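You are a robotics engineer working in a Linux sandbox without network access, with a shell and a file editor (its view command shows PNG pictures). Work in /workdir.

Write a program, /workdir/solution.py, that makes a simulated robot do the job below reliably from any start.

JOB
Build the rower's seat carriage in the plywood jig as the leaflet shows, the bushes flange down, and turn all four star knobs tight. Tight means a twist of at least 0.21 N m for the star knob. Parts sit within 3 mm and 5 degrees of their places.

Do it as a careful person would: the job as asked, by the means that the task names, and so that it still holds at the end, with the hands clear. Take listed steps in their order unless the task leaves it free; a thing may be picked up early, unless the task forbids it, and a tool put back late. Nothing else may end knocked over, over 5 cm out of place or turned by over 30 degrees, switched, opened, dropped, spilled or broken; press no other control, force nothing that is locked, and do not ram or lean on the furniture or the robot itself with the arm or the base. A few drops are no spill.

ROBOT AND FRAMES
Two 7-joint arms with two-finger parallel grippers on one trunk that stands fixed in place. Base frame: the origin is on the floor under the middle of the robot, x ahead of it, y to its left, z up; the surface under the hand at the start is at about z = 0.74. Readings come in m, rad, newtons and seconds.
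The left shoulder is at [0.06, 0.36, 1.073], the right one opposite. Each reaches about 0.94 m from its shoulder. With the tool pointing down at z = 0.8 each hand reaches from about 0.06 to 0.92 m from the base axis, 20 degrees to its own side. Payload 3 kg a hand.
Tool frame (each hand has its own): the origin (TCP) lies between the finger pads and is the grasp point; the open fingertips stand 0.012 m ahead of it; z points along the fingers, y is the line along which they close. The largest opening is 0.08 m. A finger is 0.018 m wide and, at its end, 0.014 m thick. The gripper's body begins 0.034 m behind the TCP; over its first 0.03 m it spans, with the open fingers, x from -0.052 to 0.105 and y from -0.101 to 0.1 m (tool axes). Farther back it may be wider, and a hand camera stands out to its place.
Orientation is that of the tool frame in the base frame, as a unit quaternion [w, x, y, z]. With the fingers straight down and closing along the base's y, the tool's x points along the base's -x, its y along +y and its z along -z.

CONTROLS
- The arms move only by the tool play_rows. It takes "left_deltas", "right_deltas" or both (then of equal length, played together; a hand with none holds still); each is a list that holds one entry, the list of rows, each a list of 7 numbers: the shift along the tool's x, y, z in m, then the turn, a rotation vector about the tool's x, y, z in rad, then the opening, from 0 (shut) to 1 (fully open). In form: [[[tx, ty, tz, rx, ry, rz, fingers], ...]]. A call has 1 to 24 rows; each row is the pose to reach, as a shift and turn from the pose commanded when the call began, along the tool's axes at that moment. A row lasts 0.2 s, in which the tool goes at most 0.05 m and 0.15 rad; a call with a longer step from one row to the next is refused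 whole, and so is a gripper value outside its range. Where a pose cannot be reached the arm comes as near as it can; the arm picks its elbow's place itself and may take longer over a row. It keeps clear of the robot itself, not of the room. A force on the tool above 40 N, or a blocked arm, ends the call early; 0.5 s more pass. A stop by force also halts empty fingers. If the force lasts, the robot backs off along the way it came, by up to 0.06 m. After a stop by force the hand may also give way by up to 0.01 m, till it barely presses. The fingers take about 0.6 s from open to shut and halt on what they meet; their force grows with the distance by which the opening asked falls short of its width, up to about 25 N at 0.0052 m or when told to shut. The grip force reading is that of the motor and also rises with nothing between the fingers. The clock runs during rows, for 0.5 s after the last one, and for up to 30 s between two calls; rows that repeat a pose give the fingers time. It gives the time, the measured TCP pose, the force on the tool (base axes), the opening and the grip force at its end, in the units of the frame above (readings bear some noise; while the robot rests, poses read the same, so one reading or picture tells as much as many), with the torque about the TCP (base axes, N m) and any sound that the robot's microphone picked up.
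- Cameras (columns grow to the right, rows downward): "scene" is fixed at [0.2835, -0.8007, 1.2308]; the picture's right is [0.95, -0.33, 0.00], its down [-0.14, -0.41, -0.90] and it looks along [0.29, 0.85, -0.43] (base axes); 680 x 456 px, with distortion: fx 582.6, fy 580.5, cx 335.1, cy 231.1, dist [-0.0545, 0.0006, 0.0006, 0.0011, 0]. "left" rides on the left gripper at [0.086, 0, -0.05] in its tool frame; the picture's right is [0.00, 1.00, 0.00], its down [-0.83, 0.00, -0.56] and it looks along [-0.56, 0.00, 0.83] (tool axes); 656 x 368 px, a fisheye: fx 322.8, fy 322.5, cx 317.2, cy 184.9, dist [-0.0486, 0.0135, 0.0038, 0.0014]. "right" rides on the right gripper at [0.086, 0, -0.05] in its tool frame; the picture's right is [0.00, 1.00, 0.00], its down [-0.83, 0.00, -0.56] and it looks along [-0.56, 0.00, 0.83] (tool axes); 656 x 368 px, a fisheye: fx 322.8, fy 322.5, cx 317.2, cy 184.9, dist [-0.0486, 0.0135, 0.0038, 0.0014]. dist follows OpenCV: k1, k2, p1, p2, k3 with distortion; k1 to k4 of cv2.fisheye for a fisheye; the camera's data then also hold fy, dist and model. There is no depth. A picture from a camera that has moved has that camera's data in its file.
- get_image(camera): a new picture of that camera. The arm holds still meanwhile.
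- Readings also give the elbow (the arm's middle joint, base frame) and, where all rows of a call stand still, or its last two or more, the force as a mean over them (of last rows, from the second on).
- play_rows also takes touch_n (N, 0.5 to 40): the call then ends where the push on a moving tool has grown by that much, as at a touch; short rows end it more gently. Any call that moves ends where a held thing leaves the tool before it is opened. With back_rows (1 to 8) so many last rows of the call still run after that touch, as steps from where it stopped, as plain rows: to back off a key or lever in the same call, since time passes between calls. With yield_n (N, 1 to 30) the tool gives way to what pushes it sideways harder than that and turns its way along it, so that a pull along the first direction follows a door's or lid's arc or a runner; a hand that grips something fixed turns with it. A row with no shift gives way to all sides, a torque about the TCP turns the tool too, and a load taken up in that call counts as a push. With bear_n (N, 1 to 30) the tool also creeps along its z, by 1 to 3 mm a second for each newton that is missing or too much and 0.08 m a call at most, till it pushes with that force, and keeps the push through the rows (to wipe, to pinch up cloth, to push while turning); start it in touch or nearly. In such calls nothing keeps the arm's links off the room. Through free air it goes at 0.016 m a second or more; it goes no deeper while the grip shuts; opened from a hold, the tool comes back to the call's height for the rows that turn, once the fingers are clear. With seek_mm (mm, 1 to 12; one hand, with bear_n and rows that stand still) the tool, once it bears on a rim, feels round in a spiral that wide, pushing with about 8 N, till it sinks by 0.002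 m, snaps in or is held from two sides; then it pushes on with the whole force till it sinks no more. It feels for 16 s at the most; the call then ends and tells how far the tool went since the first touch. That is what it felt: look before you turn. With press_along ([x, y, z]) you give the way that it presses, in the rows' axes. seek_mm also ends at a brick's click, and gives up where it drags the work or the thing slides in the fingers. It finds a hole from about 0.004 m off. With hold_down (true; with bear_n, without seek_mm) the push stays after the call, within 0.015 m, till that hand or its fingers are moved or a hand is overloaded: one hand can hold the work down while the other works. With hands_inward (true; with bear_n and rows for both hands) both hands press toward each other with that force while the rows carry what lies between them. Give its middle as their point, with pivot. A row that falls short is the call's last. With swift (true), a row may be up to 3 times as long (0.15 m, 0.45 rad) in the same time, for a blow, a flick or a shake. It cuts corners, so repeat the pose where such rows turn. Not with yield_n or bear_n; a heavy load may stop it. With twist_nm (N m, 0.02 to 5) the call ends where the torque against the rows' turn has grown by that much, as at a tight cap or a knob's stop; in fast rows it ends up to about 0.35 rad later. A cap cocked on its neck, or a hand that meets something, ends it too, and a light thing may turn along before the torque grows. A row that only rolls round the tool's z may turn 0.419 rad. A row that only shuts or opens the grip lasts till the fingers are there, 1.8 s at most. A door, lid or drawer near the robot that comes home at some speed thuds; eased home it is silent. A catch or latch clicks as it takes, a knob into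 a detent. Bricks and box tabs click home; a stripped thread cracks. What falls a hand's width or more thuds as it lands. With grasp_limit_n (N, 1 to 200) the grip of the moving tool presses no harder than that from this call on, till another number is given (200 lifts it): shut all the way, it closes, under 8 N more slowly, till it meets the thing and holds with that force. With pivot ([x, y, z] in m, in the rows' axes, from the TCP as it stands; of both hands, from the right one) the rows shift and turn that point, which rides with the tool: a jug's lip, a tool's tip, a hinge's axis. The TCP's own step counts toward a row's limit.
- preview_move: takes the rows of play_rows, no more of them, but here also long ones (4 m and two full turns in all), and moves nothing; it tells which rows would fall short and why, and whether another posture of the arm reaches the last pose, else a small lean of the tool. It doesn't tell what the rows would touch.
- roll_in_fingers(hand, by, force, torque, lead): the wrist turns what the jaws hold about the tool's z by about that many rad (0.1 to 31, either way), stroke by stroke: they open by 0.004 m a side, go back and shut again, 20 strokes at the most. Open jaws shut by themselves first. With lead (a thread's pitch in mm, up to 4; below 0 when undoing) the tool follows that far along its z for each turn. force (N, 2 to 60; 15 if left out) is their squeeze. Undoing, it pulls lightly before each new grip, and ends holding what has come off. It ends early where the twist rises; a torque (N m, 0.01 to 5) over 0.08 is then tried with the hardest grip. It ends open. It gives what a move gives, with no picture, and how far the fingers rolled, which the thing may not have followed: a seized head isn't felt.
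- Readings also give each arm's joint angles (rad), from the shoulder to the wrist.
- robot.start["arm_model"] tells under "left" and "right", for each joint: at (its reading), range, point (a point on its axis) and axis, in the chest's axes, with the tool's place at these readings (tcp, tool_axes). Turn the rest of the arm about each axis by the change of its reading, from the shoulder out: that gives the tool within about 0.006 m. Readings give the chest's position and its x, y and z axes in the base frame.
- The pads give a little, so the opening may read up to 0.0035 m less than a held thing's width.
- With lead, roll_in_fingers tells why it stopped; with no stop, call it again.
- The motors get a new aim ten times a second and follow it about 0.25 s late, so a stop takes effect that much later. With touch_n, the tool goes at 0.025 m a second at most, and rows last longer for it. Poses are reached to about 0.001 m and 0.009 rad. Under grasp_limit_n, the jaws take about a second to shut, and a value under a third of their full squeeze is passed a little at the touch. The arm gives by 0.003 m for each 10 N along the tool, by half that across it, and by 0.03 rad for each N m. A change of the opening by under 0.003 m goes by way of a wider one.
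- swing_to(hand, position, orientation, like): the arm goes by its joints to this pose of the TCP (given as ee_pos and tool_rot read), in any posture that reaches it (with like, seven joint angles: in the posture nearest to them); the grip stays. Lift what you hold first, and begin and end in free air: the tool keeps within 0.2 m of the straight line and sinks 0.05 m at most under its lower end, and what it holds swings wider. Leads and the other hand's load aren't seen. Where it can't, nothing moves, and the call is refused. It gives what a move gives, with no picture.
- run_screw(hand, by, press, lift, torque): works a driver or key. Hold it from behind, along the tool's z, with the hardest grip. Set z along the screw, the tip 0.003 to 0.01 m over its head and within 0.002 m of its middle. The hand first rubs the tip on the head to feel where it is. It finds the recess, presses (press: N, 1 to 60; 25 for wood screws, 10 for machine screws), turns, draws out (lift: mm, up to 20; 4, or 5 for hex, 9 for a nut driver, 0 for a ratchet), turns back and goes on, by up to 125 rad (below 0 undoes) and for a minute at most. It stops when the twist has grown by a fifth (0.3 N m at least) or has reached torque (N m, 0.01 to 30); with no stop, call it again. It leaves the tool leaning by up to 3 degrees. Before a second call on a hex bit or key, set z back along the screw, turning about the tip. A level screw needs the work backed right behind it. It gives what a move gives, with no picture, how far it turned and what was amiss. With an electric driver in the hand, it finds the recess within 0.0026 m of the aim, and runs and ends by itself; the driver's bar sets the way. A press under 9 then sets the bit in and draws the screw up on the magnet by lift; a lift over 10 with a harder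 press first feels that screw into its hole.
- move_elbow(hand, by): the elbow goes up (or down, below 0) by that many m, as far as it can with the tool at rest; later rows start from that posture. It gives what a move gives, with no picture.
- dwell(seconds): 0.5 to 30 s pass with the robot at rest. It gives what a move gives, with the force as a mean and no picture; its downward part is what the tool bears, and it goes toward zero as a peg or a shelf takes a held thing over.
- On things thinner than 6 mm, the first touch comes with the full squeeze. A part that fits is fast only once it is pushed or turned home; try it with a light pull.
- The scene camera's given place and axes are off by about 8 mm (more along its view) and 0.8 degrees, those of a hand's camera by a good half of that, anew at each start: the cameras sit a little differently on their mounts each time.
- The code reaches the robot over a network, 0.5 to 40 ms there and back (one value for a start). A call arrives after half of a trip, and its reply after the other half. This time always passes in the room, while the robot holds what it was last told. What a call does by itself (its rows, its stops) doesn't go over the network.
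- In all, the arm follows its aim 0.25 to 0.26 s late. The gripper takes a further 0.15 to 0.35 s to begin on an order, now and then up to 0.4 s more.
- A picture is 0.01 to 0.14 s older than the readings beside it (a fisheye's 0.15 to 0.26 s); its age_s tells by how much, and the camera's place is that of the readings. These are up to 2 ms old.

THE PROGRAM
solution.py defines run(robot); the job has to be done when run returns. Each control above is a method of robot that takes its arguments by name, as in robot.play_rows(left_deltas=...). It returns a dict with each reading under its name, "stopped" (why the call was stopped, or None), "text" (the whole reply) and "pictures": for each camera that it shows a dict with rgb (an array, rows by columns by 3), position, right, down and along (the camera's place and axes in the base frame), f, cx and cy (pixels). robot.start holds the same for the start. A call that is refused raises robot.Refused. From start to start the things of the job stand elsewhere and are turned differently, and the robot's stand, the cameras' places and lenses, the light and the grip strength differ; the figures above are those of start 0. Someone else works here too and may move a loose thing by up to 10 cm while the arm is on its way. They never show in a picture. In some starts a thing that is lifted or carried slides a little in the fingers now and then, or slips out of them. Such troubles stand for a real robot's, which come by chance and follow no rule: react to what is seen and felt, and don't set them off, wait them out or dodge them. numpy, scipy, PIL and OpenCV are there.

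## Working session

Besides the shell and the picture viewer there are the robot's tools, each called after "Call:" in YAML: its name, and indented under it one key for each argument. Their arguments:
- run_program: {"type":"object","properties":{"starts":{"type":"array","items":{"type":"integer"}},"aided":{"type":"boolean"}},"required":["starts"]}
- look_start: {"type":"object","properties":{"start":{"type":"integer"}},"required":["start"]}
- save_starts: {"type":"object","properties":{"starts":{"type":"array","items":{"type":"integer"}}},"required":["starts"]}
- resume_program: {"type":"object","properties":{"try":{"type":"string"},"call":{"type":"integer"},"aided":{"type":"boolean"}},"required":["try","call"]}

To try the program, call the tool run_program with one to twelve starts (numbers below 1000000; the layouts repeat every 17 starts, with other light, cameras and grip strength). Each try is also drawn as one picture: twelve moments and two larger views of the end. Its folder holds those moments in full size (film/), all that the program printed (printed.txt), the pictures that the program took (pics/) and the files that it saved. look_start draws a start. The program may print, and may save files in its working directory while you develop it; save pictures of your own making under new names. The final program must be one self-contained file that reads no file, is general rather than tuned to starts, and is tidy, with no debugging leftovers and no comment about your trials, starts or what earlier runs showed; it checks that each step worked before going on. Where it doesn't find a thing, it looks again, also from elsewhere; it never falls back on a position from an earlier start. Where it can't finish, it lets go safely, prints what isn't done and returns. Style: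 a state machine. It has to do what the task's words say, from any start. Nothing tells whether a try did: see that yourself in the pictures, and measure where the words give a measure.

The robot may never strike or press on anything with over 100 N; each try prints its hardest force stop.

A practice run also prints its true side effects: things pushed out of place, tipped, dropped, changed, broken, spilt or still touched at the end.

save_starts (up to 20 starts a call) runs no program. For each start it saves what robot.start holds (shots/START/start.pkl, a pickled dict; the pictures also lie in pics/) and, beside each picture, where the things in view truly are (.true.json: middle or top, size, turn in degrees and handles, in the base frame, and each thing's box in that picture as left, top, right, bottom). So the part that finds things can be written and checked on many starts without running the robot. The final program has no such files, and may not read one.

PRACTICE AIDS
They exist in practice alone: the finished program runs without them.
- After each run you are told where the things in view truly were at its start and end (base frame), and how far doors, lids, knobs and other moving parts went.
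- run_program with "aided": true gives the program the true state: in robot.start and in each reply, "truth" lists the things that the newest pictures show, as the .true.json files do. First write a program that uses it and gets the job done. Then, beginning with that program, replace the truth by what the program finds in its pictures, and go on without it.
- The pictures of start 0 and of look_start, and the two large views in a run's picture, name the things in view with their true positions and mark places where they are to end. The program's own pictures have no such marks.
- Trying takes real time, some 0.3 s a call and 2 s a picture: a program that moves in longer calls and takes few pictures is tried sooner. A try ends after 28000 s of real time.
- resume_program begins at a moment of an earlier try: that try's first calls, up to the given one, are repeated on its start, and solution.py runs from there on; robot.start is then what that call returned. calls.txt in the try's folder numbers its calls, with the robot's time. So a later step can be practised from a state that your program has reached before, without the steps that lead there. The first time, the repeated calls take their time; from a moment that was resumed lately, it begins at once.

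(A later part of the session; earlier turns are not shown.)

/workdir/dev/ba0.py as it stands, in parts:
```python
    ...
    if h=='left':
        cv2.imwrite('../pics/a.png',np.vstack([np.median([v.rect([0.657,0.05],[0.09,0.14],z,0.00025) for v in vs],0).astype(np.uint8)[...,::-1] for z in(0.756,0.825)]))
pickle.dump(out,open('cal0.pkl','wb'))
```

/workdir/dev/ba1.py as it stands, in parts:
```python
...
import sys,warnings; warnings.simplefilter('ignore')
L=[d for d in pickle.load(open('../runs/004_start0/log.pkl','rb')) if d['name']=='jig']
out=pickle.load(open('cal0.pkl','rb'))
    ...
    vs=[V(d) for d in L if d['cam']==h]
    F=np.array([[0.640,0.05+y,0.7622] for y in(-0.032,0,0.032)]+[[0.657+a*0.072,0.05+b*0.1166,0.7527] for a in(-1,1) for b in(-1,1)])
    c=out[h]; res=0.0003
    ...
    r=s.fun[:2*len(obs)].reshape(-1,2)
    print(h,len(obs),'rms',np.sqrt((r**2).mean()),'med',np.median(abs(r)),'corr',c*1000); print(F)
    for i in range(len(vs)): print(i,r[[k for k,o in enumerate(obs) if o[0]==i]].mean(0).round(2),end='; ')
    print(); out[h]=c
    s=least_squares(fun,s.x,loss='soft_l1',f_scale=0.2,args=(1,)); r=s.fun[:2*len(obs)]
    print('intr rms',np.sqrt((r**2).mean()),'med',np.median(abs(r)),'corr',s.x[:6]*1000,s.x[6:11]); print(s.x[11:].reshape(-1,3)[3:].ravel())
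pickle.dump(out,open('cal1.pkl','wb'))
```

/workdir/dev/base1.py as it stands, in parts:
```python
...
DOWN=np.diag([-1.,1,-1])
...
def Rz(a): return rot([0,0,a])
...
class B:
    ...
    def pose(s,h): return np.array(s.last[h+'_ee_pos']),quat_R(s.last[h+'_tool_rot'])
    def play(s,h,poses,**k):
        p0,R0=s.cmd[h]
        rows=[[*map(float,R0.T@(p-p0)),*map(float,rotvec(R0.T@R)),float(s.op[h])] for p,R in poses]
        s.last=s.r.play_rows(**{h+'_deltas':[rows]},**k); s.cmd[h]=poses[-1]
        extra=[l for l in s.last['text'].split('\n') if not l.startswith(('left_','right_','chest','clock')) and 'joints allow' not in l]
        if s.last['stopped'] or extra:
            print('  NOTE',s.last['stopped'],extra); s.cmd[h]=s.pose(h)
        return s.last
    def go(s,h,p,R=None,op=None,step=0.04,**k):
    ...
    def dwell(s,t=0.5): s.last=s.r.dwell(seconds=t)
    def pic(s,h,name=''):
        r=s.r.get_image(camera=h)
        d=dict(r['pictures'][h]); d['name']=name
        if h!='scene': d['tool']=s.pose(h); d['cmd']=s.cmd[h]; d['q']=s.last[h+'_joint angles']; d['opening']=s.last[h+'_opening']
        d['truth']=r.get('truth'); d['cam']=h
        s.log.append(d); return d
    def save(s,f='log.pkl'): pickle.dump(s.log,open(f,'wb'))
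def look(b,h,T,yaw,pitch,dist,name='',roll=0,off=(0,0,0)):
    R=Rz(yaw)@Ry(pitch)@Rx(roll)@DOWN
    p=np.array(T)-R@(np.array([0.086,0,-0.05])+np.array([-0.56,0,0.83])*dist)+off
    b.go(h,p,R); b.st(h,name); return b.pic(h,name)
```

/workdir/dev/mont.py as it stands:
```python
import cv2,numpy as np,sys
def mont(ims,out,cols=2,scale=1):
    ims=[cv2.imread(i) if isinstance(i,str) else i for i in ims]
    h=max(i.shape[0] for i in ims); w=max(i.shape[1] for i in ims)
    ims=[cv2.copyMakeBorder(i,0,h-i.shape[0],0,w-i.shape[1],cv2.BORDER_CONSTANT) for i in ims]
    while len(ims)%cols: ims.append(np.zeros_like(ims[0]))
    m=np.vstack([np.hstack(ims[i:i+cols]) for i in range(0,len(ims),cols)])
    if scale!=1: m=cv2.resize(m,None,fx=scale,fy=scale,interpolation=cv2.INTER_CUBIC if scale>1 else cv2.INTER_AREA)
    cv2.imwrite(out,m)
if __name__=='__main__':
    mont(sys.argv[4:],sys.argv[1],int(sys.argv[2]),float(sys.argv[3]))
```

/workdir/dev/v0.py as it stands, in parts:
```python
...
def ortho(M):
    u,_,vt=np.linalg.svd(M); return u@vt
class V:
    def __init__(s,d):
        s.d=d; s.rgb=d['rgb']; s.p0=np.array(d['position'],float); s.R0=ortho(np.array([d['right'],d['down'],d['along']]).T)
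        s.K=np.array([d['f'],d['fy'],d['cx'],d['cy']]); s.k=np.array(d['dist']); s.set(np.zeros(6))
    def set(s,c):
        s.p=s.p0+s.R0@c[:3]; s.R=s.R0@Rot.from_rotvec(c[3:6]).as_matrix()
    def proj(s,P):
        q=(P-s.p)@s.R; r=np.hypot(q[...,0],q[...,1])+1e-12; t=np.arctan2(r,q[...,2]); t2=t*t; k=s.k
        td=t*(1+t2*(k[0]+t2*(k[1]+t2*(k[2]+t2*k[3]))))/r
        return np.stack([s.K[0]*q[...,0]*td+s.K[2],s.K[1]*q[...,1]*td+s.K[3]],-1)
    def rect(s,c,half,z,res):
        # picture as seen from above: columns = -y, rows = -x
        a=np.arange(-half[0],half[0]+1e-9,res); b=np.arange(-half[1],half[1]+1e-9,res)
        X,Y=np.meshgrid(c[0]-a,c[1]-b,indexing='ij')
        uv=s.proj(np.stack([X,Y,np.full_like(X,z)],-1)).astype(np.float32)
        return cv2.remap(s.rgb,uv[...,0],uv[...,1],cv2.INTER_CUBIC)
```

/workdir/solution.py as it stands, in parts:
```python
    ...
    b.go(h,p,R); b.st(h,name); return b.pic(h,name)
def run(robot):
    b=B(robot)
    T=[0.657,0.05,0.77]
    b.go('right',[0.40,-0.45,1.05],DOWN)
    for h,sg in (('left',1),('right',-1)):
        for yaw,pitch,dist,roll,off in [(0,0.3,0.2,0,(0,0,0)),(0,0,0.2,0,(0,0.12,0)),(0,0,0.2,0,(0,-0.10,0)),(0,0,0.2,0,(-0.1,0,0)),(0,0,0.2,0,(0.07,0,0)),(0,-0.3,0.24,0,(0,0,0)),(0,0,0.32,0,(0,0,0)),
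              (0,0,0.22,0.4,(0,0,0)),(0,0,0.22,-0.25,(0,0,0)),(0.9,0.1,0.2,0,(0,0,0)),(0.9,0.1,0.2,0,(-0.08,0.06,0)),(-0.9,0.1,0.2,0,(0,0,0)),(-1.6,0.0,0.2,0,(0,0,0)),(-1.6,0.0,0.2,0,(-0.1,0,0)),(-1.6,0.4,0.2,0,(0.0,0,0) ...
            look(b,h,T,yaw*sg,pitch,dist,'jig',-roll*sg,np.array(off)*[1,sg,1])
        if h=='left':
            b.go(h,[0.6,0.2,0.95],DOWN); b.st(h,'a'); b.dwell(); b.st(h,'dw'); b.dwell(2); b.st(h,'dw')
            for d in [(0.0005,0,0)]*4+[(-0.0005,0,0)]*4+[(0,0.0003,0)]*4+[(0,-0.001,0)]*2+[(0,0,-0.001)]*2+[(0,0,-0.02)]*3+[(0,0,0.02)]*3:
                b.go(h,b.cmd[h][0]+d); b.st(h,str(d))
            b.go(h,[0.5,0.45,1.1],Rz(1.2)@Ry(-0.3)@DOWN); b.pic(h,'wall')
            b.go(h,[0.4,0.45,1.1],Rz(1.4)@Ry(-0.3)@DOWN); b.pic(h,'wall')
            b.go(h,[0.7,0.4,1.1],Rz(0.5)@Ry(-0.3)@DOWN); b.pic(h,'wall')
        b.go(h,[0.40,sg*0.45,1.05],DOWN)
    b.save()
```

```bash
cd /workdir; sed -i 's/b.go(h,p,R); b.st(h,name); return b.pic(h,name)/b.go(h,p,R); b.dwell(); return b.pic(h,name)/' dev/base1.py; python3 - <<'E'
s=open('solution.py').read()
run=s[s.index('def run(robot)'):]
a=run.index("        if h=='left':"); b=run.index("        b.go(h,[0.40,sg")
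open('solution.py','w').write(open('dev/base1.py').read()+run[:a]+run[b:])
import pickle
from dev.mont import mont
L=pickle.load(open('runs/004_start0/log.pkl','rb'))
mont([d['rgb'][::-1,::-1,::-1].copy() for d in L if d['name']=='wall'][1:],'pics/a.png',2,1)
for d in L:
    if d['name']=='wall': print(d['position'],d['along'])
E
```

```text
[0.4652 0.3585 1.1226] [ 0.2844  0.7274 -0.6245]
[0.3837 0.354  1.1208] [ 0.1317  0.7691 -0.6254]
[0.616  0.3528 1.1229] [ 0.6833  0.3755 -0.6261]
```

Call:
run_program:
  starts: [0]

```text
start 0: the program ran to its end; ended at 120 s after 113 calls; force stops 0; side effects: none; picture: runs/005_start0/film.png
truly, at the start (base frame, m): flanged bush middle [0.817, 0.137, 0.766], turned -84.0 degrees; large roller middle [0.721, -0.137, 0.764], turned -103.0 degrees; flanged bush middle [0.823, 0.236, 0.766], turned -45.0 degrees; large roller middle [0.697, -0.369, 0.764], turned -116.0 degrees; flanged bush middle [0.622, 0.321, 0.766], turned -81.0 degrees; small roller middle [0.507, -0.319, 0.764], turned 84.0 degrees; flanged bush middle [0.454, 0.038, 0.766], turned -142.0 degrees; small roller middle [0.625, -0.282, 0.764], turned 167.0 degrees; seat block middle [0.457, 0.194, 0.766], turned 17.0 degrees; cover plate middle [0.542, -0.161, 0.751], turned -8.0 degrees; star knob middle [0.672, 0.222, 0.76], turned 9.0 degrees; star knob middle [0.886, 0.384, 0.751], turned -174.0 degrees; star knob middle [0.672, 0.539, 0.751], turned 143.0 degrees; star knob middle [0.506, 0.336, 0.751], turned -163.0 degrees; peg board middle [0.72, 0.345, 0.752], turned -90.0 degrees; plate rest middle [0.745, -0.23, 0.746], turned -90.0 degrees
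truly, at the end (base frame, m): flanged bush middle [0.817, 0.137, 0.766], turned -84.0 degrees; large roller middle [0.721, -0.137, 0.764], turned -103.0 degrees; flanged bush middle [0.823, 0.236, 0.766], turned -45.0 degrees; large roller middle [0.697, -0.369, 0.764], turned -116.0 degrees; flanged bush middle [0.622, 0.321, 0.766], turned -81.0 degrees; small roller middle [0.507, -0.319, 0.764], turned 84.0 degrees; flanged bush middle [0.454, 0.038, 0.766], turned -142.0 degrees; small roller middle [0.625, -0.282, 0.764], turned 167.0 degrees; seat block middle [0.457, 0.194, 0.766], turned 17.0 degrees; cover plate middle [0.542, -0.161, 0.751], turned -8.0 degrees; star knob middle [0.672, 0.222, 0.76], turned 9.0 degrees; star knob middle [0.886, 0.384, 0.751], turned -174.0 degrees; star knob middle [0.672, 0.539, 0.751], turned 143.0 degrees; star knob middle [0.506, 0.336, 0.751], turned -163.0 degrees
```

```bash
cd /workdir/dev; sed -i 's/004_start0/005_start0/' ba1.py; python3 ba1.py
```

```text
left 91 rms 0.22488773501674506 med 0.10048764280925582 corr [-1.6242 -2.4079 -6.7    -6.7442  0.467   1.8778]
[[ 0.6388  0.0191  0.7622]
 [ 0.6392  0.051   0.762 ]
 [ 0.6396  0.0829  0.762 ]
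 [ 0.5866 -0.066   0.7523]
 [ 0.5864  0.166   0.7525]
 [ 0.7304 -0.066   0.7522]
 [ 0.7305  0.166   0.7518]]
0 [ 0.12 -0.3 ]; 1 [-0.03  0.05]; 2 [0.19 0.05]; 3 [-0.17 -0.19]; 4 [-0.09 -0.01]; 5 [-0.03  0.29]; 6 [0.06 0.09]; 7 [ 0.11 -0.33]; 8 [0.05 0.07]; 9 [-0.12 -0.09]; 10 [0.01 0.04]; 11 [-0.1   0.07]; 12 [-0.05 -0.29]; 13 [-0.   -0.02]; 14 [0.09 0.33]; 15 [ 0.13 -0.12]; 16 [-0.11 -0.02]; 17 [-0.02  0.03]; 
intr rms 0.22384170573129503 med 0.09396475692306439 corr [-1.5992 -2.6478 -7.1558 -5.4933  4.3772  1.916 ] [ 0.8732  1.1076  1.2685 -0.6985 -0.0029]
[ 0.5866 -0.0659  0.7524  0.5864  0.166   0.7525  0.7304 -0.0659  0.7523  0.7304  0.166   0.7519]
right 89 rms 0.1971369768007735 med 0.08384981096909883 corr [ -2.3644  -0.5669   2.5489 -10.7819   3.0131  -0.0731]
[[ 0.6405  0.0181  0.7622]
 [ 0.6404  0.05    0.7621]
 [ 0.6402  0.0817  0.7622]
 [ 0.585  -0.0662  0.7528]
 [ 0.5848  0.1658  0.7527]
 [ 0.7292 -0.0662  0.752 ]
 [ 0.729   0.1659  0.7523]]
0 [-0.1   0.02]; 1 [ 0.   -0.09]; 2 [-0.02 -0.16]; 3 [-0.1   0.03]; 4 [0.02 0.01]; 5 [-0.19  0.18]; 6 [0.11 0.05]; 7 [0.09 0.13]; 8 [-0.   -0.15]; 9 [-0.09  0.11]; 10 [ 0.12 -0.39]; 11 [-0.09 -0.01]; 12 [ 0.04 -0.07]; 13 [-0.35 -0.01]; 14 [0.01 0.41]; 15 [0.   0.12]; 16 [-0.05 -0.04]; 17 [ 0.11 -0.07]; 
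intr rms 0.1915135585423945 med 0.08435791294255068 corr [ -2.3514  -0.5503   2.3613 -14.3047   2.8394  -0.1013] [ 0.4084  0.5244 -0.037   1.1337 -0.0019]
[ 0.5849 -0.0662  0.7527  0.5848  0.1658  0.7527  0.7292 -0.0662  0.7519  0.7291  0.1659  0.7522]
```

View /workdir/pics/a.png

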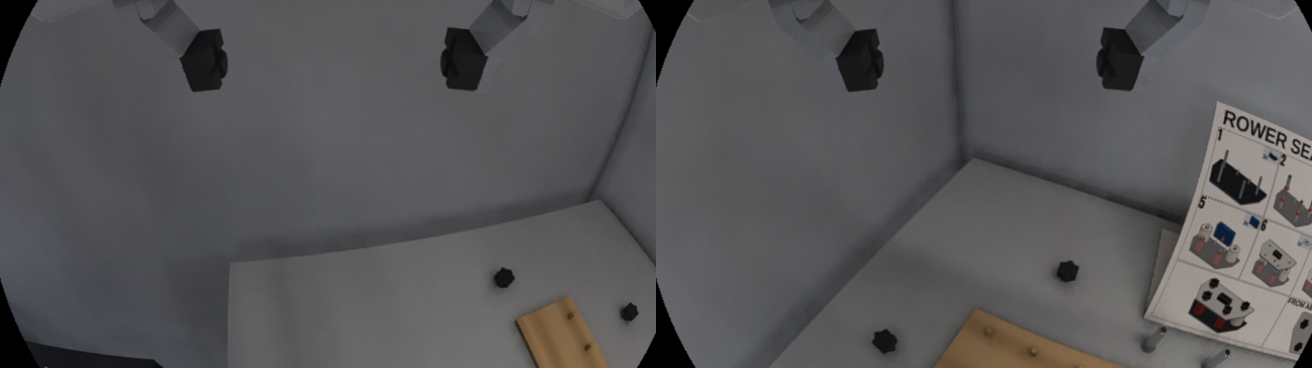

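```bash
cd /workdir/dev; python3 - <<'E'
import re
s=open('ba1.py').read()
s=s.replace("    F=np.array([[0.640","""    Rm=ortho(np.array([[0,1,0],[-0.829,0,-0.5592],[-0.5592,0,0.829]]).T)
    mode=sys.argv[1]
    for v in vs:
        p,R=v.d['tool']
        if mode=='b': v.R0=R@Rm
        if mode=='c': v.R0=ortho(R@Rm+v.R0)
        v.p0=p+v.R0@Rm.T@np.array([0.086,0,-0.05])
    F=np.array([[0.640""")
s=s[:s.index("    for i in range(len(vs)): print")].replace("; print(F)","; print(F[3:].mean(0),F[:3,2].mean())")+"    out[h]=c\npickle.dump(out,open(f'cal{mode}.pkl','wb'))\n"
open('ba2.py','w').write(s)
E
for m in a b c; do echo $m; python3 ba2.py $m; done
cat >> v0.py <<'E'
    def ray(s,uv):
        uv=np.asarray(uv,float).reshape(-1,1,2)
        x=(uv[:,0,0]-s.K[2])/s.K[0]; y=(uv[:,0,1]-s.K[3])/s.K[1]; td=np.hypot(x,y); t=td.copy(); k=s.k
        for _ in range(20): t2=t*t; t=td/(1+t2*(k[0]+t2*(k[1]+t2*(k[2]+t2*k[3]))))
        return np.stack([x/td*np.sin(t),y/td*np.sin(t),np.cos(t)],-1)@s.R.T
    def hit(s,uv,z):
        r=s.ray(uv); return s.p+r*((z-s.p[2])/r[:,2:])
Rm=ortho(np.array([[0,1,0],[-0.829,0,-0.5592],[-0.5592,0,0.829]]).T)
def load(run,cal='cala.pkl'):
    C=pickle.load(open(cal,'rb')); out=[]
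    for d in pickle.load(open(f'../runs/{run}/log.pkl','rb')):
        v=V(d); v.p0=d['tool'][0]+v.R0@Rm.T@np.array([0.086,0,-0.05]); v.set(C[d['cam']]); out.append(v)
    return out
E
python3 - <<'E'
from v0 import *
W=[v for v in load('004_start0') if v.d['name']=='wall']
f=lambda u,v:(655-u,367-v)
print(W[1].hit([f(230,263),f(599,200),f(228,360)],0.74)); print(W[2].hit([f(975-656,158),f(1146-656,318),f(1160-656,229)],0.74))
# wall corner line
r=W[2].ray([f(960-656,130),f(952-656,10)]); r1=W[1].ray([f(596,185),f(645,60)])
A=np.array([r[0][:2],-r1[0][:2]]).T; t=np.linalg.solve(A,W[1].p[:2]-W[2].p[:2]); print('corner',W[2].p+r[0]*t[0])
r=W[2].ray([f(1217-656,102)])[0]
for z in(0.99,1.005): print(W[2].hit([f(1217-656,102)],z))
vs=[v for v in load('005_start0')]
ims=[]
def med(c,half,z,res): 
    st=[]
    for v in vs:
        uv=v.proj(np.array([*c,z]))
        if 30<uv[0]<620 and 20<uv[1]<270: st.append(v.rect(c,half,z,res))
    return np.median(st,0).astype(np.uint8)[...,::-1]
im=med([0.6577,0.05],[0.09,0.14],0.762,0.00025)
rows=[]
for z in(0.822,0.824,0.826,0.828):
    rows.append(np.hstack([med([0.6577+a,0.05+b],[0.01,0.01],z,0.0001)[:140+60,:200] for a,b in[(0.03,0.075),(0.03,-0.075),(-0.038,0.047),(-0.038,-0.047)]]))
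r2=[]
for z in(0.768,0.771,0.774,0.777):
    r2.append(med([0.6577+0.045,0.05+0.026],[0.01,0.01],z,0.0001)[:200,:200])
B=np.hstack([np.vstack(rows),np.vstack(r2)]); B=cv2.convertScaleAbs(B,alpha=1.8)
B[100::200]//=2; B[:,100::200]//=2
B=cv2.copyMakeBorder(B,0,0,0,im.shape[1]-B.shape[1],0)
cv2.imwrite('../pics/a.png',np.vstack([im,B]))
E
```

```text
a
left 89 rms 0.18986206159791144 med 0.09987010522796425 corr [-1.5598 -1.5787 -7.6839 -5.2665  0.5074  1.9563]
[0.6577 0.0499 0.7535] 0.7623163298956204
right 89 rms 0.19927098262391904 med 0.07045151171304909 corr [ -2.1913  -0.3945   2.4857 -10.5856   2.3791   0.2845]
[0.6578 0.0501 0.7521] 0.7616765602424903
b
left 90 rms 0.21119707335716514 med 0.10234724782773696 corr [-1.9764 -1.4406 -7.4519 -6.9768  2.556   0.9914]
[0.6579 0.0501 0.7535] 0.7624225202305115
right 90 rms 0.22898855865296225 med 0.10996495475050949 corr [ -2.3562  -0.1406   2.3169 -12.2269   3.4252  -0.4048]
[0.658  0.0503 0.7528] 0.7619651715399898
c
left 89 rms 0.19784117711838162 med 0.09783171885257502 corr [-1.7645 -1.5032 -7.5512 -6.0606  1.5073  1.4098]
[0.6578 0.0499 0.7537] 0.76235037799015
right 91 rms 0.22704993328996614 med 0.08744184680899991 corr [ -2.3132  -0.3066   2.4115 -11.5628   3.0613  -0.0314]
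[0.6579 0.0502 0.7523] 0.761813134560362
[[0.2685 0.6552 0.74  ]
 [1.0611 0.6515 0.74  ]
 [0.2691 0.4942 0.74  ]]
[[1.0888 0.6571 0.74  ]
 [0.8692 0.2488 0.74  ]
 [1.0591 0.2562 0.74  ]]
corner [1.0992 0.6987 0.7927]
[[1.0711 0.2403 0.99  ]]
[[1.0202 0.2522 1.005 ]]
```

View /workdir/pics/a.png

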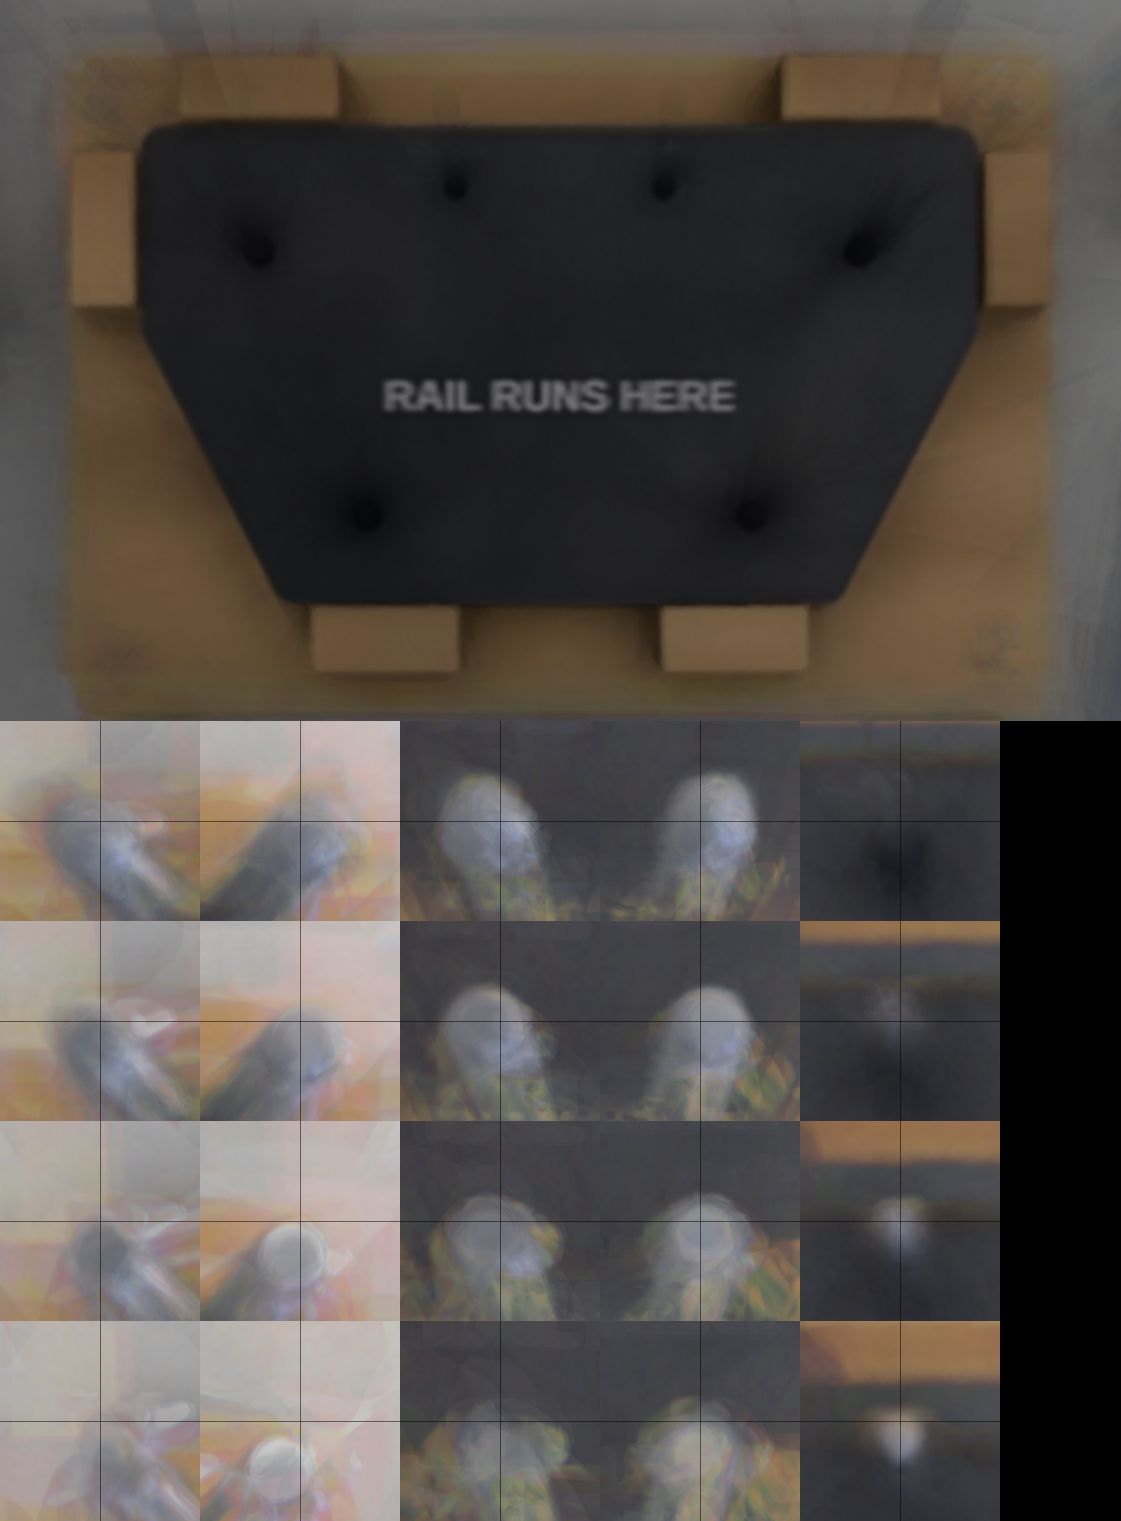

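```bash
cd /workdir; cat >> dev/base1.py <<'E'
J=np.array([0.6577,0.05,0])
STUD=[J+[0.0275,0.075,0],J+[0.0275,-0.075,0],J+[-0.0387,0.048,0],J+[-0.0387,-0.048,0]]
def Z(p,z): return np.array([p[0],p[1],z])
def grip(b,h,o,**k):
    b.op[h]=o/0.08; b.play(h,[b.cmd[h]],**k)
def settle(b,h,p,n=3,tol=0.0004):
    for i in range(n):
        b.dwell(); e=b.pose(h)[0]-p
        if np.linalg.norm(e[:2])<tol: break
        b.go(h,b.cmd[h][0]-e*0.7)
    b.st(h,f'settled {i}')
def pick(b,h,p,z,w,yaw=0,up=0.9):
    R=Rz(yaw)@DOWN
    b.go(h,Z(p,up),R,op=min(1,(w+0.02)/0.08)); b.go(h,Z(p,z+0.03)); b.go(h,Z(p,z),touch_n=4); settle(b,h,Z(p,z))
    grip(b,h,0); b.st(h,'grip'); b.go(h,Z(p,up)); b.st(h,'lift')
def insert(b,h,p,z_above,z_in,z_seat,w,yaw=0,pic=False):
    b.go(h,Z(p,0.9),Rz(yaw)@DOWN); b.go(h,Z(p,z_above)); settle(b,h,Z(p,z_above))
    if pic: b.pic(h,'above')
    b.go(h,Z(b.cmd[h][0],z_in),touch_n=3,step=0.003); b.st(h,'in')
    if b.pose(h)[0][2]>z_in+0.002:
        b.play(h,[b.cmd[h]]*4,bear_n=6,seek_mm=4); b.cmd[h]=b.pose(h); b.st(h,'seek')
    b.go(h,Z(b.cmd[h][0],z_seat-0.004),touch_n=5,step=0.004); b.st(h,'seat')
    grip(b,h,min(0.08,w+0.012)); b.st(h,'open'); b.go(h,Z(b.cmd[h][0],0.9))
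E
cat dev/base1.py > solution.py; cat >> solution.py <<'E'
def run(robot):
    b=B(robot)
    b.go('right',[0.40,-0.45,1.05],DOWN)
    h='left'
    for k,(p,off) in enumerate([((0.622,0.321),(0,0,0)),((0.454,0.038),(0.0008,0,0)),((0.817,0.137),(0,0.0015,0)),((0.823,0.236),(0.002,0.0015,0))]):
        print('bush',k); pick(b,h,p,0.780,0.014)
        insert(b,h,STUD[k]+off,0.870,0.855,0.802,0.014,pic=k==0)
    look(b,h,[0.657,0.05,0.79],0,0,0.2,'bushes')
    b.go(h,[0.40,0.4,1.05],DOWN)
    h='right'
    for k,(p,w,off) in enumerate([((0.697,-0.369),0.044,(0,0,0)),((0.721,-0.137),0.044,(0.0015,0,0)),((0.507,-0.319),0.028,(0,0,0)),((0.625,-0.282),0.028,(0,0.001,0))]):
        print('roller',k); pick(b,h,p,0.777,w)
        insert(b,h,STUD[k]+off,0.868,0.835,0.801,w,pic=k in(0,2))
    look(b,h,[0.657,0.05,0.79],0,0,0.2,'rollers')
    b.go(h,[0.40,-0.45,1.05],DOWN)
    h='left'; print('block')
    pick(b,h,(0.457,0.194),0.779,0.022,yaw=np.radians(17))
    insert(b,h,J+[0.0433,0,0],0.821,0.808,0.801,0.022,yaw=-np.pi/2,pic=True)
    look(b,h,[0.657,0.05,0.79],0,0,0.2,'block')
    b.go(h,[0.40,0.4,1.05],DOWN)
    h='right'
    for yaw,pitch in((0,0.3),(1.5,0.3),(1.5,0),(3,0.3)): look(b,h,[0.542,-0.161,0.75],yaw,pitch,0.19,'cover')
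    b.go(h,[0.542,-0.161,0.9],DOWN)
    b.save()
E
```

```text
(no output)
```

Call:
run_program:
  starts: [0]

```text
start 0: the program ran to its end; ended at 313 s after 220 calls; force stops 0; side effects: none; picture: runs/006_start0/film.png
truly, at the start (base frame, m): flanged bush middle [0.817, 0.137, 0.766], turned -84.0 degrees; large roller middle [0.721, -0.137, 0.764], turned -103.0 degrees; flanged bush middle [0.823, 0.236, 0.766], turned -45.0 degrees; large roller middle [0.697, -0.369, 0.764], turned -116.0 degrees; flanged bush middle [0.622, 0.321, 0.766], turned -81.0 degrees; small roller middle [0.507, -0.319, 0.764], turned 84.0 degrees; flanged bush middle [0.454, 0.038, 0.766], turned -142.0 degrees; small roller middle [0.625, -0.282, 0.764], turned 167.0 degrees; seat block middle [0.457, 0.194, 0.766], turned 17.0 degrees; cover plate middle [0.542, -0.161, 0.751], turned -8.0 degrees; star knob middle [0.672, 0.222, 0.76], turned 9.0 degrees; star knob middle [0.886, 0.384, 0.751], turned -174.0 degrees; star knob middle [0.672, 0.539, 0.751], turned 143.0 degrees; star knob middle [0.506, 0.336, 0.751], turned -163.0 degrees; peg board middle [0.72, 0.345, 0.752], turned -90.0 degrees; plate rest middle [0.745, -0.23, 0.746], turned -90.0 degrees
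truly, at the end (base frame, m): flanged bush middle [0.62, 0.099, 0.788], turned -84.0 degrees; large roller middle [0.813, -0.126, 0.764], turned -101.0 degrees; flanged bush middle [0.618, 0.003, 0.788], turned -46.0 degrees; large roller middle [0.685, 0.125, 0.788], turned -116.0 degrees; flanged bush middle [0.685, 0.125, 0.788], turned -81.0 degrees; small roller middle [0.62, 0.099, 0.788], turned 84.0 degrees; flanged bush middle [0.685, -0.024, 0.788], turned -143.0 degrees; small roller middle [0.618, 0.003, 0.788], turned 166.0 degrees; seat block middle [0.701, 0.05, 0.788], turned -90.0 degrees; cover plate middle [0.542, -0.161, 0.751], turned -8.0 degrees; star knob middle [0.672, 0.222, 0.76], turned 9.0 degrees; star knob middle [0.886, 0.384, 0.751], turned -174.0 degrees; star knob middle [0.672, 0.539, 0.751], turned 143.0 degrees; star knob middle [0.506, 0.336, 0.751], turned -163.0 degrees; plate rest middle [0.745, -0.23, 0.746], turned -90.0 degrees; axle plate middle [0.657, 0.051, 0.789], turned -90.0 degrees
3.5 p [ 0.6254 -0.2823  0.8988] e [ 0.4 -0.3 -1.2] [ 2. -4.  6.] F [0.2, -0.4, -0.5] T [0.0, 0.01, 0.04] o 0.027 25.1
settled 2 t 241.1 p [0.619  0.0034 0.8679] e [ 1.2  0.3 -0.7] [ 2. -4.  2.] F [-0.1, 0.1, -0.1] T [0.0, -0.02, -0.02] o 0.027 25.3
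  NOTE stopped in row 12 (right hand): the force on the tool changed by as much as was asked; the commanded pose now lies on the row's line, as far along as the tool got ["stopped in row 12 (right hand): the force on the tool changed by as much as was asked; the commanded pose now lies on the row's line, as far along as the tool got"]
in t 244.3 p [0.6185 0.0026 0.8367] e [0. 0. 0.] [0. 0. 0.] F [0.1, -0.4, -0.4] T [-0.04, -0.01, 0.01] o 0.027 25.7
  NOTE stopped in row 10 (right hand): the force on the tool changed by as much as was asked; the commanded pose now lies on the row's line, as far along as the tool got ["stopped in row 10 (right hand): the force on the tool changed by as much as was asked; the commanded pose now lies on the row's line, as far along as the tool got"]
seat t 247.0 p [0.6187 0.0035 0.8018] e [0. 0. 0.] [0. 0. 0.] F [0.9, -0.2, -0.1] T [0.0, -0.02, -0.02] o 0.027 25.1
open t 248.5 p [0.6176 0.0039 0.8017] e [-1.1  0.4 -0.1] [ 0. -2. -0.] F [-0.4, 0.0, 0.8] T [0.0, 0.02, 0.01] o 0.04 0.0
block
settled 2 t 266.4 p [0.4571 0.1945 0.7789] e [-1.  -0.7 -0. ] [-6. -1.  0.] F [-0.4, 0.9, 0.5] T [-0.02, -0.03, 0.0] o 0.0418 0.0
grip t 267.7 p [0.4571 0.1945 0.779 ] e [-1.  -0.7  0.1] [-6. -1.  0.] F [-0.3, -0.5, 0.4] T [0.06, -0.01, 0.0] o 0.0219 24.8
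lift t 269.2 p [0.4545 0.1927 0.901 ] e [-2.5 -1.3  1. ] [-6. -1.  0.] F [0.7, -0.3, -0.5] T [-0.01, -0.01, -0.01] o 0.0219 24.9
settled 2 t 278.8 p [0.7007 0.0503 0.8206] e [-1.9 -1.9  1. ] [-1. -1.  6.] F [0.0, -0.4, -1.4] T [-0.01, 0.02, 0.0] o 0.0219 24.6
in t 280.2 p [0.701  0.05   0.8094] e [-1.6 -2.2  1.4] [-1. -1.  6.] F [0.2, -0.3, -1.0] T [0.0, -0.01, -0.01] o 0.0219 24.8
  NOTE stopped in row 3 (left hand): the force on the tool changed by as much as was asked; the commanded pose now lies on the row's line, as far along as the tool got ["stopped in row 3 (left hand): the force on the tool changed by as much as was asked; the commanded pose now lies on the row's line, as far along as the tool got"]
seat t 281.7 p [0.7014 0.0498 0.8011] e [0. 0. 0.] [0. 0. 0.] F [-0.5, 0.0, -0.3] T [0.0, 0.02, -0.01] o 0.0219 25.0
open t 283.1 p [0.7009 0.0499 0.8011] e [-0.5  0.1  0. ] [ 0. -0. -8.] F [0.8, 0.2, -0.6] T [-0.02, -0.01, 0.02] o 0.0337 0.2
```

```bash
cd /workdir; grep -vE "^(lift|open)" runs/006_start0/printed.txt | sed -E 's/ t [0-9.]+//; s/ T \[[^]]*\]//; s/ +/ /g' | cut -c1-260 | head -120
```

```text
bush 0
settled 2 p [0.6221 0.3207 0.7801] e [ 0.2 -1.1 -0.1] [-2. -4. 4.] F [0.2, 0.8, 0.3] o 0.0344 0.1
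grip p [0.6222 0.3208 0.7801] e [ 0.3 -1. -0.1] [-2. -4. 4.] F [0.0, 0.5, 0.0] o 0.0136 25.2
settled 0 p [0.685 0.1247 0.8694] e [-0.2 -0.3 -0.6] [ 0. -2. -2.] F [-0.1, -0.5, 0.3] o 0.0136 25.4
in p [0.6853 0.1247 0.855 ] e [ 0.1 -0.3 0. ] [ 0. -2. -2.] F [1.2, 0.7, 0.7] o 0.0136 24.9
 NOTE stopped in row 15 (left hand): the force on the tool changed by as much as was asked; the commanded pose now lies on the row's line, as far along as the tool got ["stopped in row 15 (left hand): the force on the tool changed by as much as was asked; the 
seat p [0.6858 0.1248 0.8019] e [0. 0. 0.] [0. 0. 0.] F [0.3, -0.5, 1.1] o 0.0136 24.9
bush 1
settled 0 p [0.4541 0.0383 0.7799] e [ 0.1 0.3 -0.1] [2. 2. 2.] F [-0.1, 0.2, 0.3] o 0.0347 0.1
grip p [0.4541 0.0383 0.7798] e [ 0.1 0.3 -0.2] [2. 2. 2.] F [-0.2, -0.3, -0.6] o 0.0135 25.3
settled 1 p [ 0.6862 -0.0249 0.8698] e [-0.2 1.1 0.1] [2. 2. 2.] F [-1.1, -0.4, -1.0] o 0.0135 25.3
 NOTE stopped in row 4 (left hand): the force on the tool changed by as much as was asked; the commanded pose now lies on the row's line, as far along as the tool got ["stopped in row 4 (left hand): the force on the tool changed by as much as was asked; the co
in p [ 0.6856 -0.0254 0.8634] e [0. 0. 0.] [0. 0. 0.] F [-0.1, 0.2, -0.7] o 0.0135 26.1
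 NOTE stopped in row 4 (left hand): it sank and bears again, or is held from two sides; the commanded pose is now the measured one ['the left tool went since the first touch: [-0.0002, 0.0004, -0.053]', 'stopped in row 4 (left hand): it sank and bears again, o
seek p [ 0.6856 -0.0251 0.802 ] e [0. 0. 0.] [0. 0. 0.] F [-1.5, 0.9, 0.1] o 0.0135 25.2
 NOTE stopped in row 2 (left hand): the force on the tool changed by as much as was asked; the commanded pose now lies on the row's line, as far along as the tool got ["stopped in row 2 (left hand): the force on the tool changed by as much as was asked; the co
seat p [ 0.6856 -0.0251 0.802 ] e [0. 0. 0.] [0. 0. 0.] F [-0.6, -0.2, -0.1] o 0.0135 24.8
bush 2
settled 2 p [0.8176 0.1369 0.7798] e [-0. 0.7 -0.8] [ 0. -2. 2.] F [0.0, 0.8, -0.5] o 0.0336 0.1
grip p [0.8176 0.1365 0.7808] e [-0. 0.3 0.2] [ 0. -2. 2.] F [1.1, -0.1, 1.0] o 0.0134 25.5
settled 2 p [0.6194 0.0995 0.8693] e [-0.2 0.2 -0.6] [ 0. -2. 2.] F [0.1, 0.4, 0.0] o 0.0134 24.9
in p [0.6199 0.0986 0.8547] e [ 0.3 -0.7 -0.3] [-2. -2. 2.] F [0.6, -1.0, -0.5] o 0.0134 25.2
 NOTE stopped in row 15 (left hand): the force on the tool changed by as much as was asked; the commanded pose now lies on the row's line, as far along as the tool got ["stopped in row 15 (left hand): the force on the tool changed by as much as was asked; the 
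seat p [0.62 0.0992 0.8027] e [0. 0. 0.] [0. 0. 0.] F [0.3, -0.6, 0.1] o 0.0134 24.8
bush 3
settled 2 p [0.8231 0.2354 0.78 ] e [ 0.5 -1.1 -0.8] [2. 0. 2.] F [-0.6, -0.9, 0.3] o 0.0335 0.0
grip p [0.8231 0.2354 0.7799] e [ 0.5 -1.1 -0.9] [2. 0. 2.] F [-0.2, -0.5, 1.0] o 0.0135 24.9
settled 2 p [0.621 0.0036 0.8701] e [-0.4 -0.3 0.2] [ 0. 6. -6.] F [0.3, 0.1, -0.1] o 0.0135 24.8
 NOTE stopped in row 4 (left hand): the force on the tool changed by as much as was asked; the commanded pose now lies on the row's line, as far along as the tool got ["stopped in row 4 (left hand): the force on the tool changed by as much as was asked; the co
in p [0.6213 0.0031 0.8652] e [0. 0. 0.] [0. 0. 0.] F [-0.8, 0.1, -0.8] o 0.0135 24.5
 NOTE stopped in row 4 (left hand): it sank and bears again, or is held from two sides; the commanded pose is now the measured one ['the left tool went since the first touch: [-0.0017, -0.0001, -0.0623]', 'stopped in row 4 (left hand): it sank and bears again,
seek p [0.6193 0.0027 0.8021] e [0. 0. 0.] [0. 0. 0.] F [0.2, 0.9, 0.5] o 0.0135 24.9
 NOTE stopped in row 2 (left hand): the force on the tool changed by as much as was asked; the commanded pose now lies on the row's line, as far along as the tool got ["stopped in row 2 (left hand): the force on the tool changed by as much as was asked; the co
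seat p [0.6194 0.0027 0.8021] e [0. 0. 0.] [0. 0. 0.] F [-0.2, 0.4, 0.5] o 0.0135 25.0
roller 0
settled 2 p [ 0.697 -0.3697 0.7768] e [-2.7 0.3 0.2] [0. 0. 2.] F [-0.3, 0.1, -0.2] o 0.0641 0.0
grip p [ 0.697 -0.3696 0.7768] e [-2.7 0.4 0.2] [2. 0. 0.] F [0.0, 0.1, 0.2] o 0.0437 25.2
settled 2 p [0.6847 0.1248 0.8678] e [-3.8 0.6 -0.1] [0. 0. 0.] F [0.6, 0.2, -0.9] o 0.0437 25.6
in p [0.6851 0.125 0.8361] e [-3.4 0.8 1.1] [0. 0. 0.] F [-0.2, 0.6, -1.1] o 0.0437 25.0
 NOTE stopped in row 10 (right hand): the force on the tool changed by as much as was asked; the commanded pose now lies on the row's line, as far along as the tool got ["stopped in row 10 (right hand): the force on the tool changed by as much as was asked; th
seat p [0.6857 0.1247 0.8004] e [0. 0. 0.] [0. 0. 0.] F [0.5, -0.4, 0.7] o 0.0437 24.9
roller 1
settled 2 p [ 0.7216 -0.1365 0.777 ] e [-1.6 -0.1 0.7] [0. 2. 0.] F [0.4, -0.1, -0.8] o 0.0637 0.1
grip p [ 0.7216 -0.1365 0.777 ] e [-1.6 -0.1 0.7] [0. 2. 0.] F [-0.5, -0.7, -0.7] o 0.0 18.2
settled 1 p [ 0.6864 -0.025 0.8684] e [-1.6 0.3 1.4] [0. 2. 0.] F [-0.2, 0.9, -0.3] o 0.0 18.5
 NOTE stopped in row 11 (right hand): the force on the tool changed by as much as was asked; the commanded pose now lies on the row's line, as far along as the tool got ["stopped in row 11 (right hand): the force on the tool changed by as much as was asked; th
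in p [ 0.687 -0.025 0.838] e [0. 0. 0.] [0. 0. 0.] F [0.0, 0.6, 0.4] o 0.0 18.9
 NOTE None ['the right tool went since the first touch: [-0.0022, 0.0033, 0.0001]']
seek p [ 0.6847 -0.0215 0.8379] e [0. 0. 0.] [0. 0. 0.] F [-1.8, -0.3, 4.7] o 0.0 18.7
 NOTE stopped in row 1 (right hand): the force on the tool changed by as much as was asked; the commanded pose now lies on the row's line, as far along as the tool got ["stopped in row 1 (right hand): the force on the tool changed by as much as was asked; the 
seat p [ 0.6847 -0.0216 0.8379] e [0. 0. 0.] [0. 0. 0.] F [1.0, -0.2, 2.2] o 0.0 19.0
roller 2
settled 2 p [ 0.5066 -0.3186 0.7772] e [-0.7 0.8 0.1] [ 2. 4. -6.] F [0.5, 0.2, -0.1] o 0.0475 0.1
grip p [ 0.5066 -0.3186 0.7772] e [-0.7 0.8 0.1] [ 2. 4. -6.] F [-0.4, -0.4, -0.5] o 0.0272 25.4
settled 1 p [0.619 0.0982 0.868 ] e [-0.3 0.3 -0.3] [ 2. 4. -6.] F [0.1, -0.2, 0.6] o 0.0272 24.9
 NOTE stopped in row 12 (right hand): the force on the tool changed by as much as was asked; the commanded pose now lies on the row's line, as far along as the tool got ["stopped in row 12 (right hand): the force on the tool changed by as much as was asked; th
in p [0.6198 0.0982 0.8349] e [0. 0. 0.] [0. 0. 0.] F [0.3, 0.4, -0.3] o 0.0272 24.9
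 NOTE stopped in row 10 (right hand): the force on the tool changed by as much as was asked; the commanded pose now lies on the row's line, as far along as the tool got ["stopped in row 10 (right hand): the force on the tool changed by as much as was asked; th
seat p [0.6199 0.0987 0.8012] e [0. 0. 0.] [0. 0. 0.] F [0.6, -0.4, 1.1] o 0.0272 24.8
roller 3
settled 2 p [ 0.6257 -0.2818 0.7776] e [ 2. -0.3 0.2] [ 2. -6. 6.] F [0.3, 1.1, -0.7] o 0.0477 0.0
grip p [ 0.6257 -0.2818 0.7775] e [ 2. -0.3 0.1] [ 2. -6. 6.] F [-0.7, -0.6, -1.3] o 0.027 25.2
settled 2 p [0.619 0.0034 0.8679] e [ 1.2 0.3 -0.7] [ 2. -4. 2.] F [-0.1, 0.1, -0.1] o 0.027 25.3
 NOTE stopped in row 12 (right hand): the force on the tool changed by as much as was asked; the commanded pose now lies on the row's line, as far along as the tool got ["stopped in row 12 (right hand): the force on the tool changed by as much as was asked; th
in p [0.6185 0.0026 0.8367] e [0. 0. 0.] [0. 0. 0.] F [0.1, -0.4, -0.4] o 0.027 25.7
 NOTE stopped in row 10 (right hand): the force on the tool changed by as much as was asked; the commanded pose now lies on the row's line, as far along as the tool got ["stopped in row 10 (right hand): the force on the tool changed by as much as was asked; th
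seat p [0.6187 0.0035 0.8018] e [0. 0. 0.] [0. 0. 0.] F [0.9, -0.2, -0.1] o 0.027 25.1
block
settled 2 p [0.4571 0.1945 0.7789] e [-1. -0.7 -0. ] [-6. -1. 0.] F [-0.4, 0.9, 0.5] o 0.0418 0.0
grip p [0.4571 0.1945 0.779 ] e [-1. -0.7 0.1] [-6. -1. 0.] F [-0.3, -0.5, 0.4] o 0.0219 24.8
settled 2 p [0.7007 0.0503 0.8206] e [-1.9 -1.9 1. ] [-1. -1. 6.] F [0.0, -0.4, -1.4] o 0.0219 24.6
in p [0.701 0.05 0.8094] e [-1.6 -2.2 1.4] [-1. -1. 6.] F [0.2, -0.3, -1.0] o 0.0219 24.8
 NOTE stopped in row 3 (left hand): the force on the tool changed by as much as was asked; the commanded pose now lies on the row's line, as far along as the tool got ["stopped in row 3 (left hand): the force on the tool changed by as much as was asked; the co
seat p [0.7014 0.0498 0.8011] e [0. 0. 0.] [0. 0. 0.] F [-0.5, 0.0, -0.3] o 0.0219 25.0
```

```bash
cd /workdir/dev; python3 - <<'E'
from v0 import *
from mont import mont
vs=load('006_start0')
print([v.d['name'] for v in vs])
mont([v.rgb[...,::-1].copy() for v in [vs[i] for i in (0,1,2,3,5,6)]],'../pics/a.png',2,1)
cv=[v for v in vs if v.d['name']=='cover']
def rect(v,z,res=0.00025):
    a=np.radians(-8); u=np.array([np.cos(a),np.sin(a),0]); w=np.array([-np.sin(a),np.cos(a),0])
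    X,Y=np.meshgrid(np.arange(-480,481)*res,np.arange(-280,281)*res)
    P=np.array([0.542,-0.161,z])+X[...,None]*u-Y[...,None]*w
    uv=v.proj(P).astype(np.float32); return cv2.remap(v.rgb,uv[...,0],uv[...,1],cv2.INTER_CUBIC)
a=np.median([rect(v,0.744) for v in cv],0).astype(np.uint8); b=np.median([rect(v,0.762) for v in cv],0).astype(np.uint8)
cv2.imwrite('../pics/b.png',np.vstack([a,b[200:360]])[...,::-1])
E
```

```text
['above', 'bushes', 'above', 'above', 'rollers', 'above', 'block', 'cover', 'cover', 'cover', 'cover']
```

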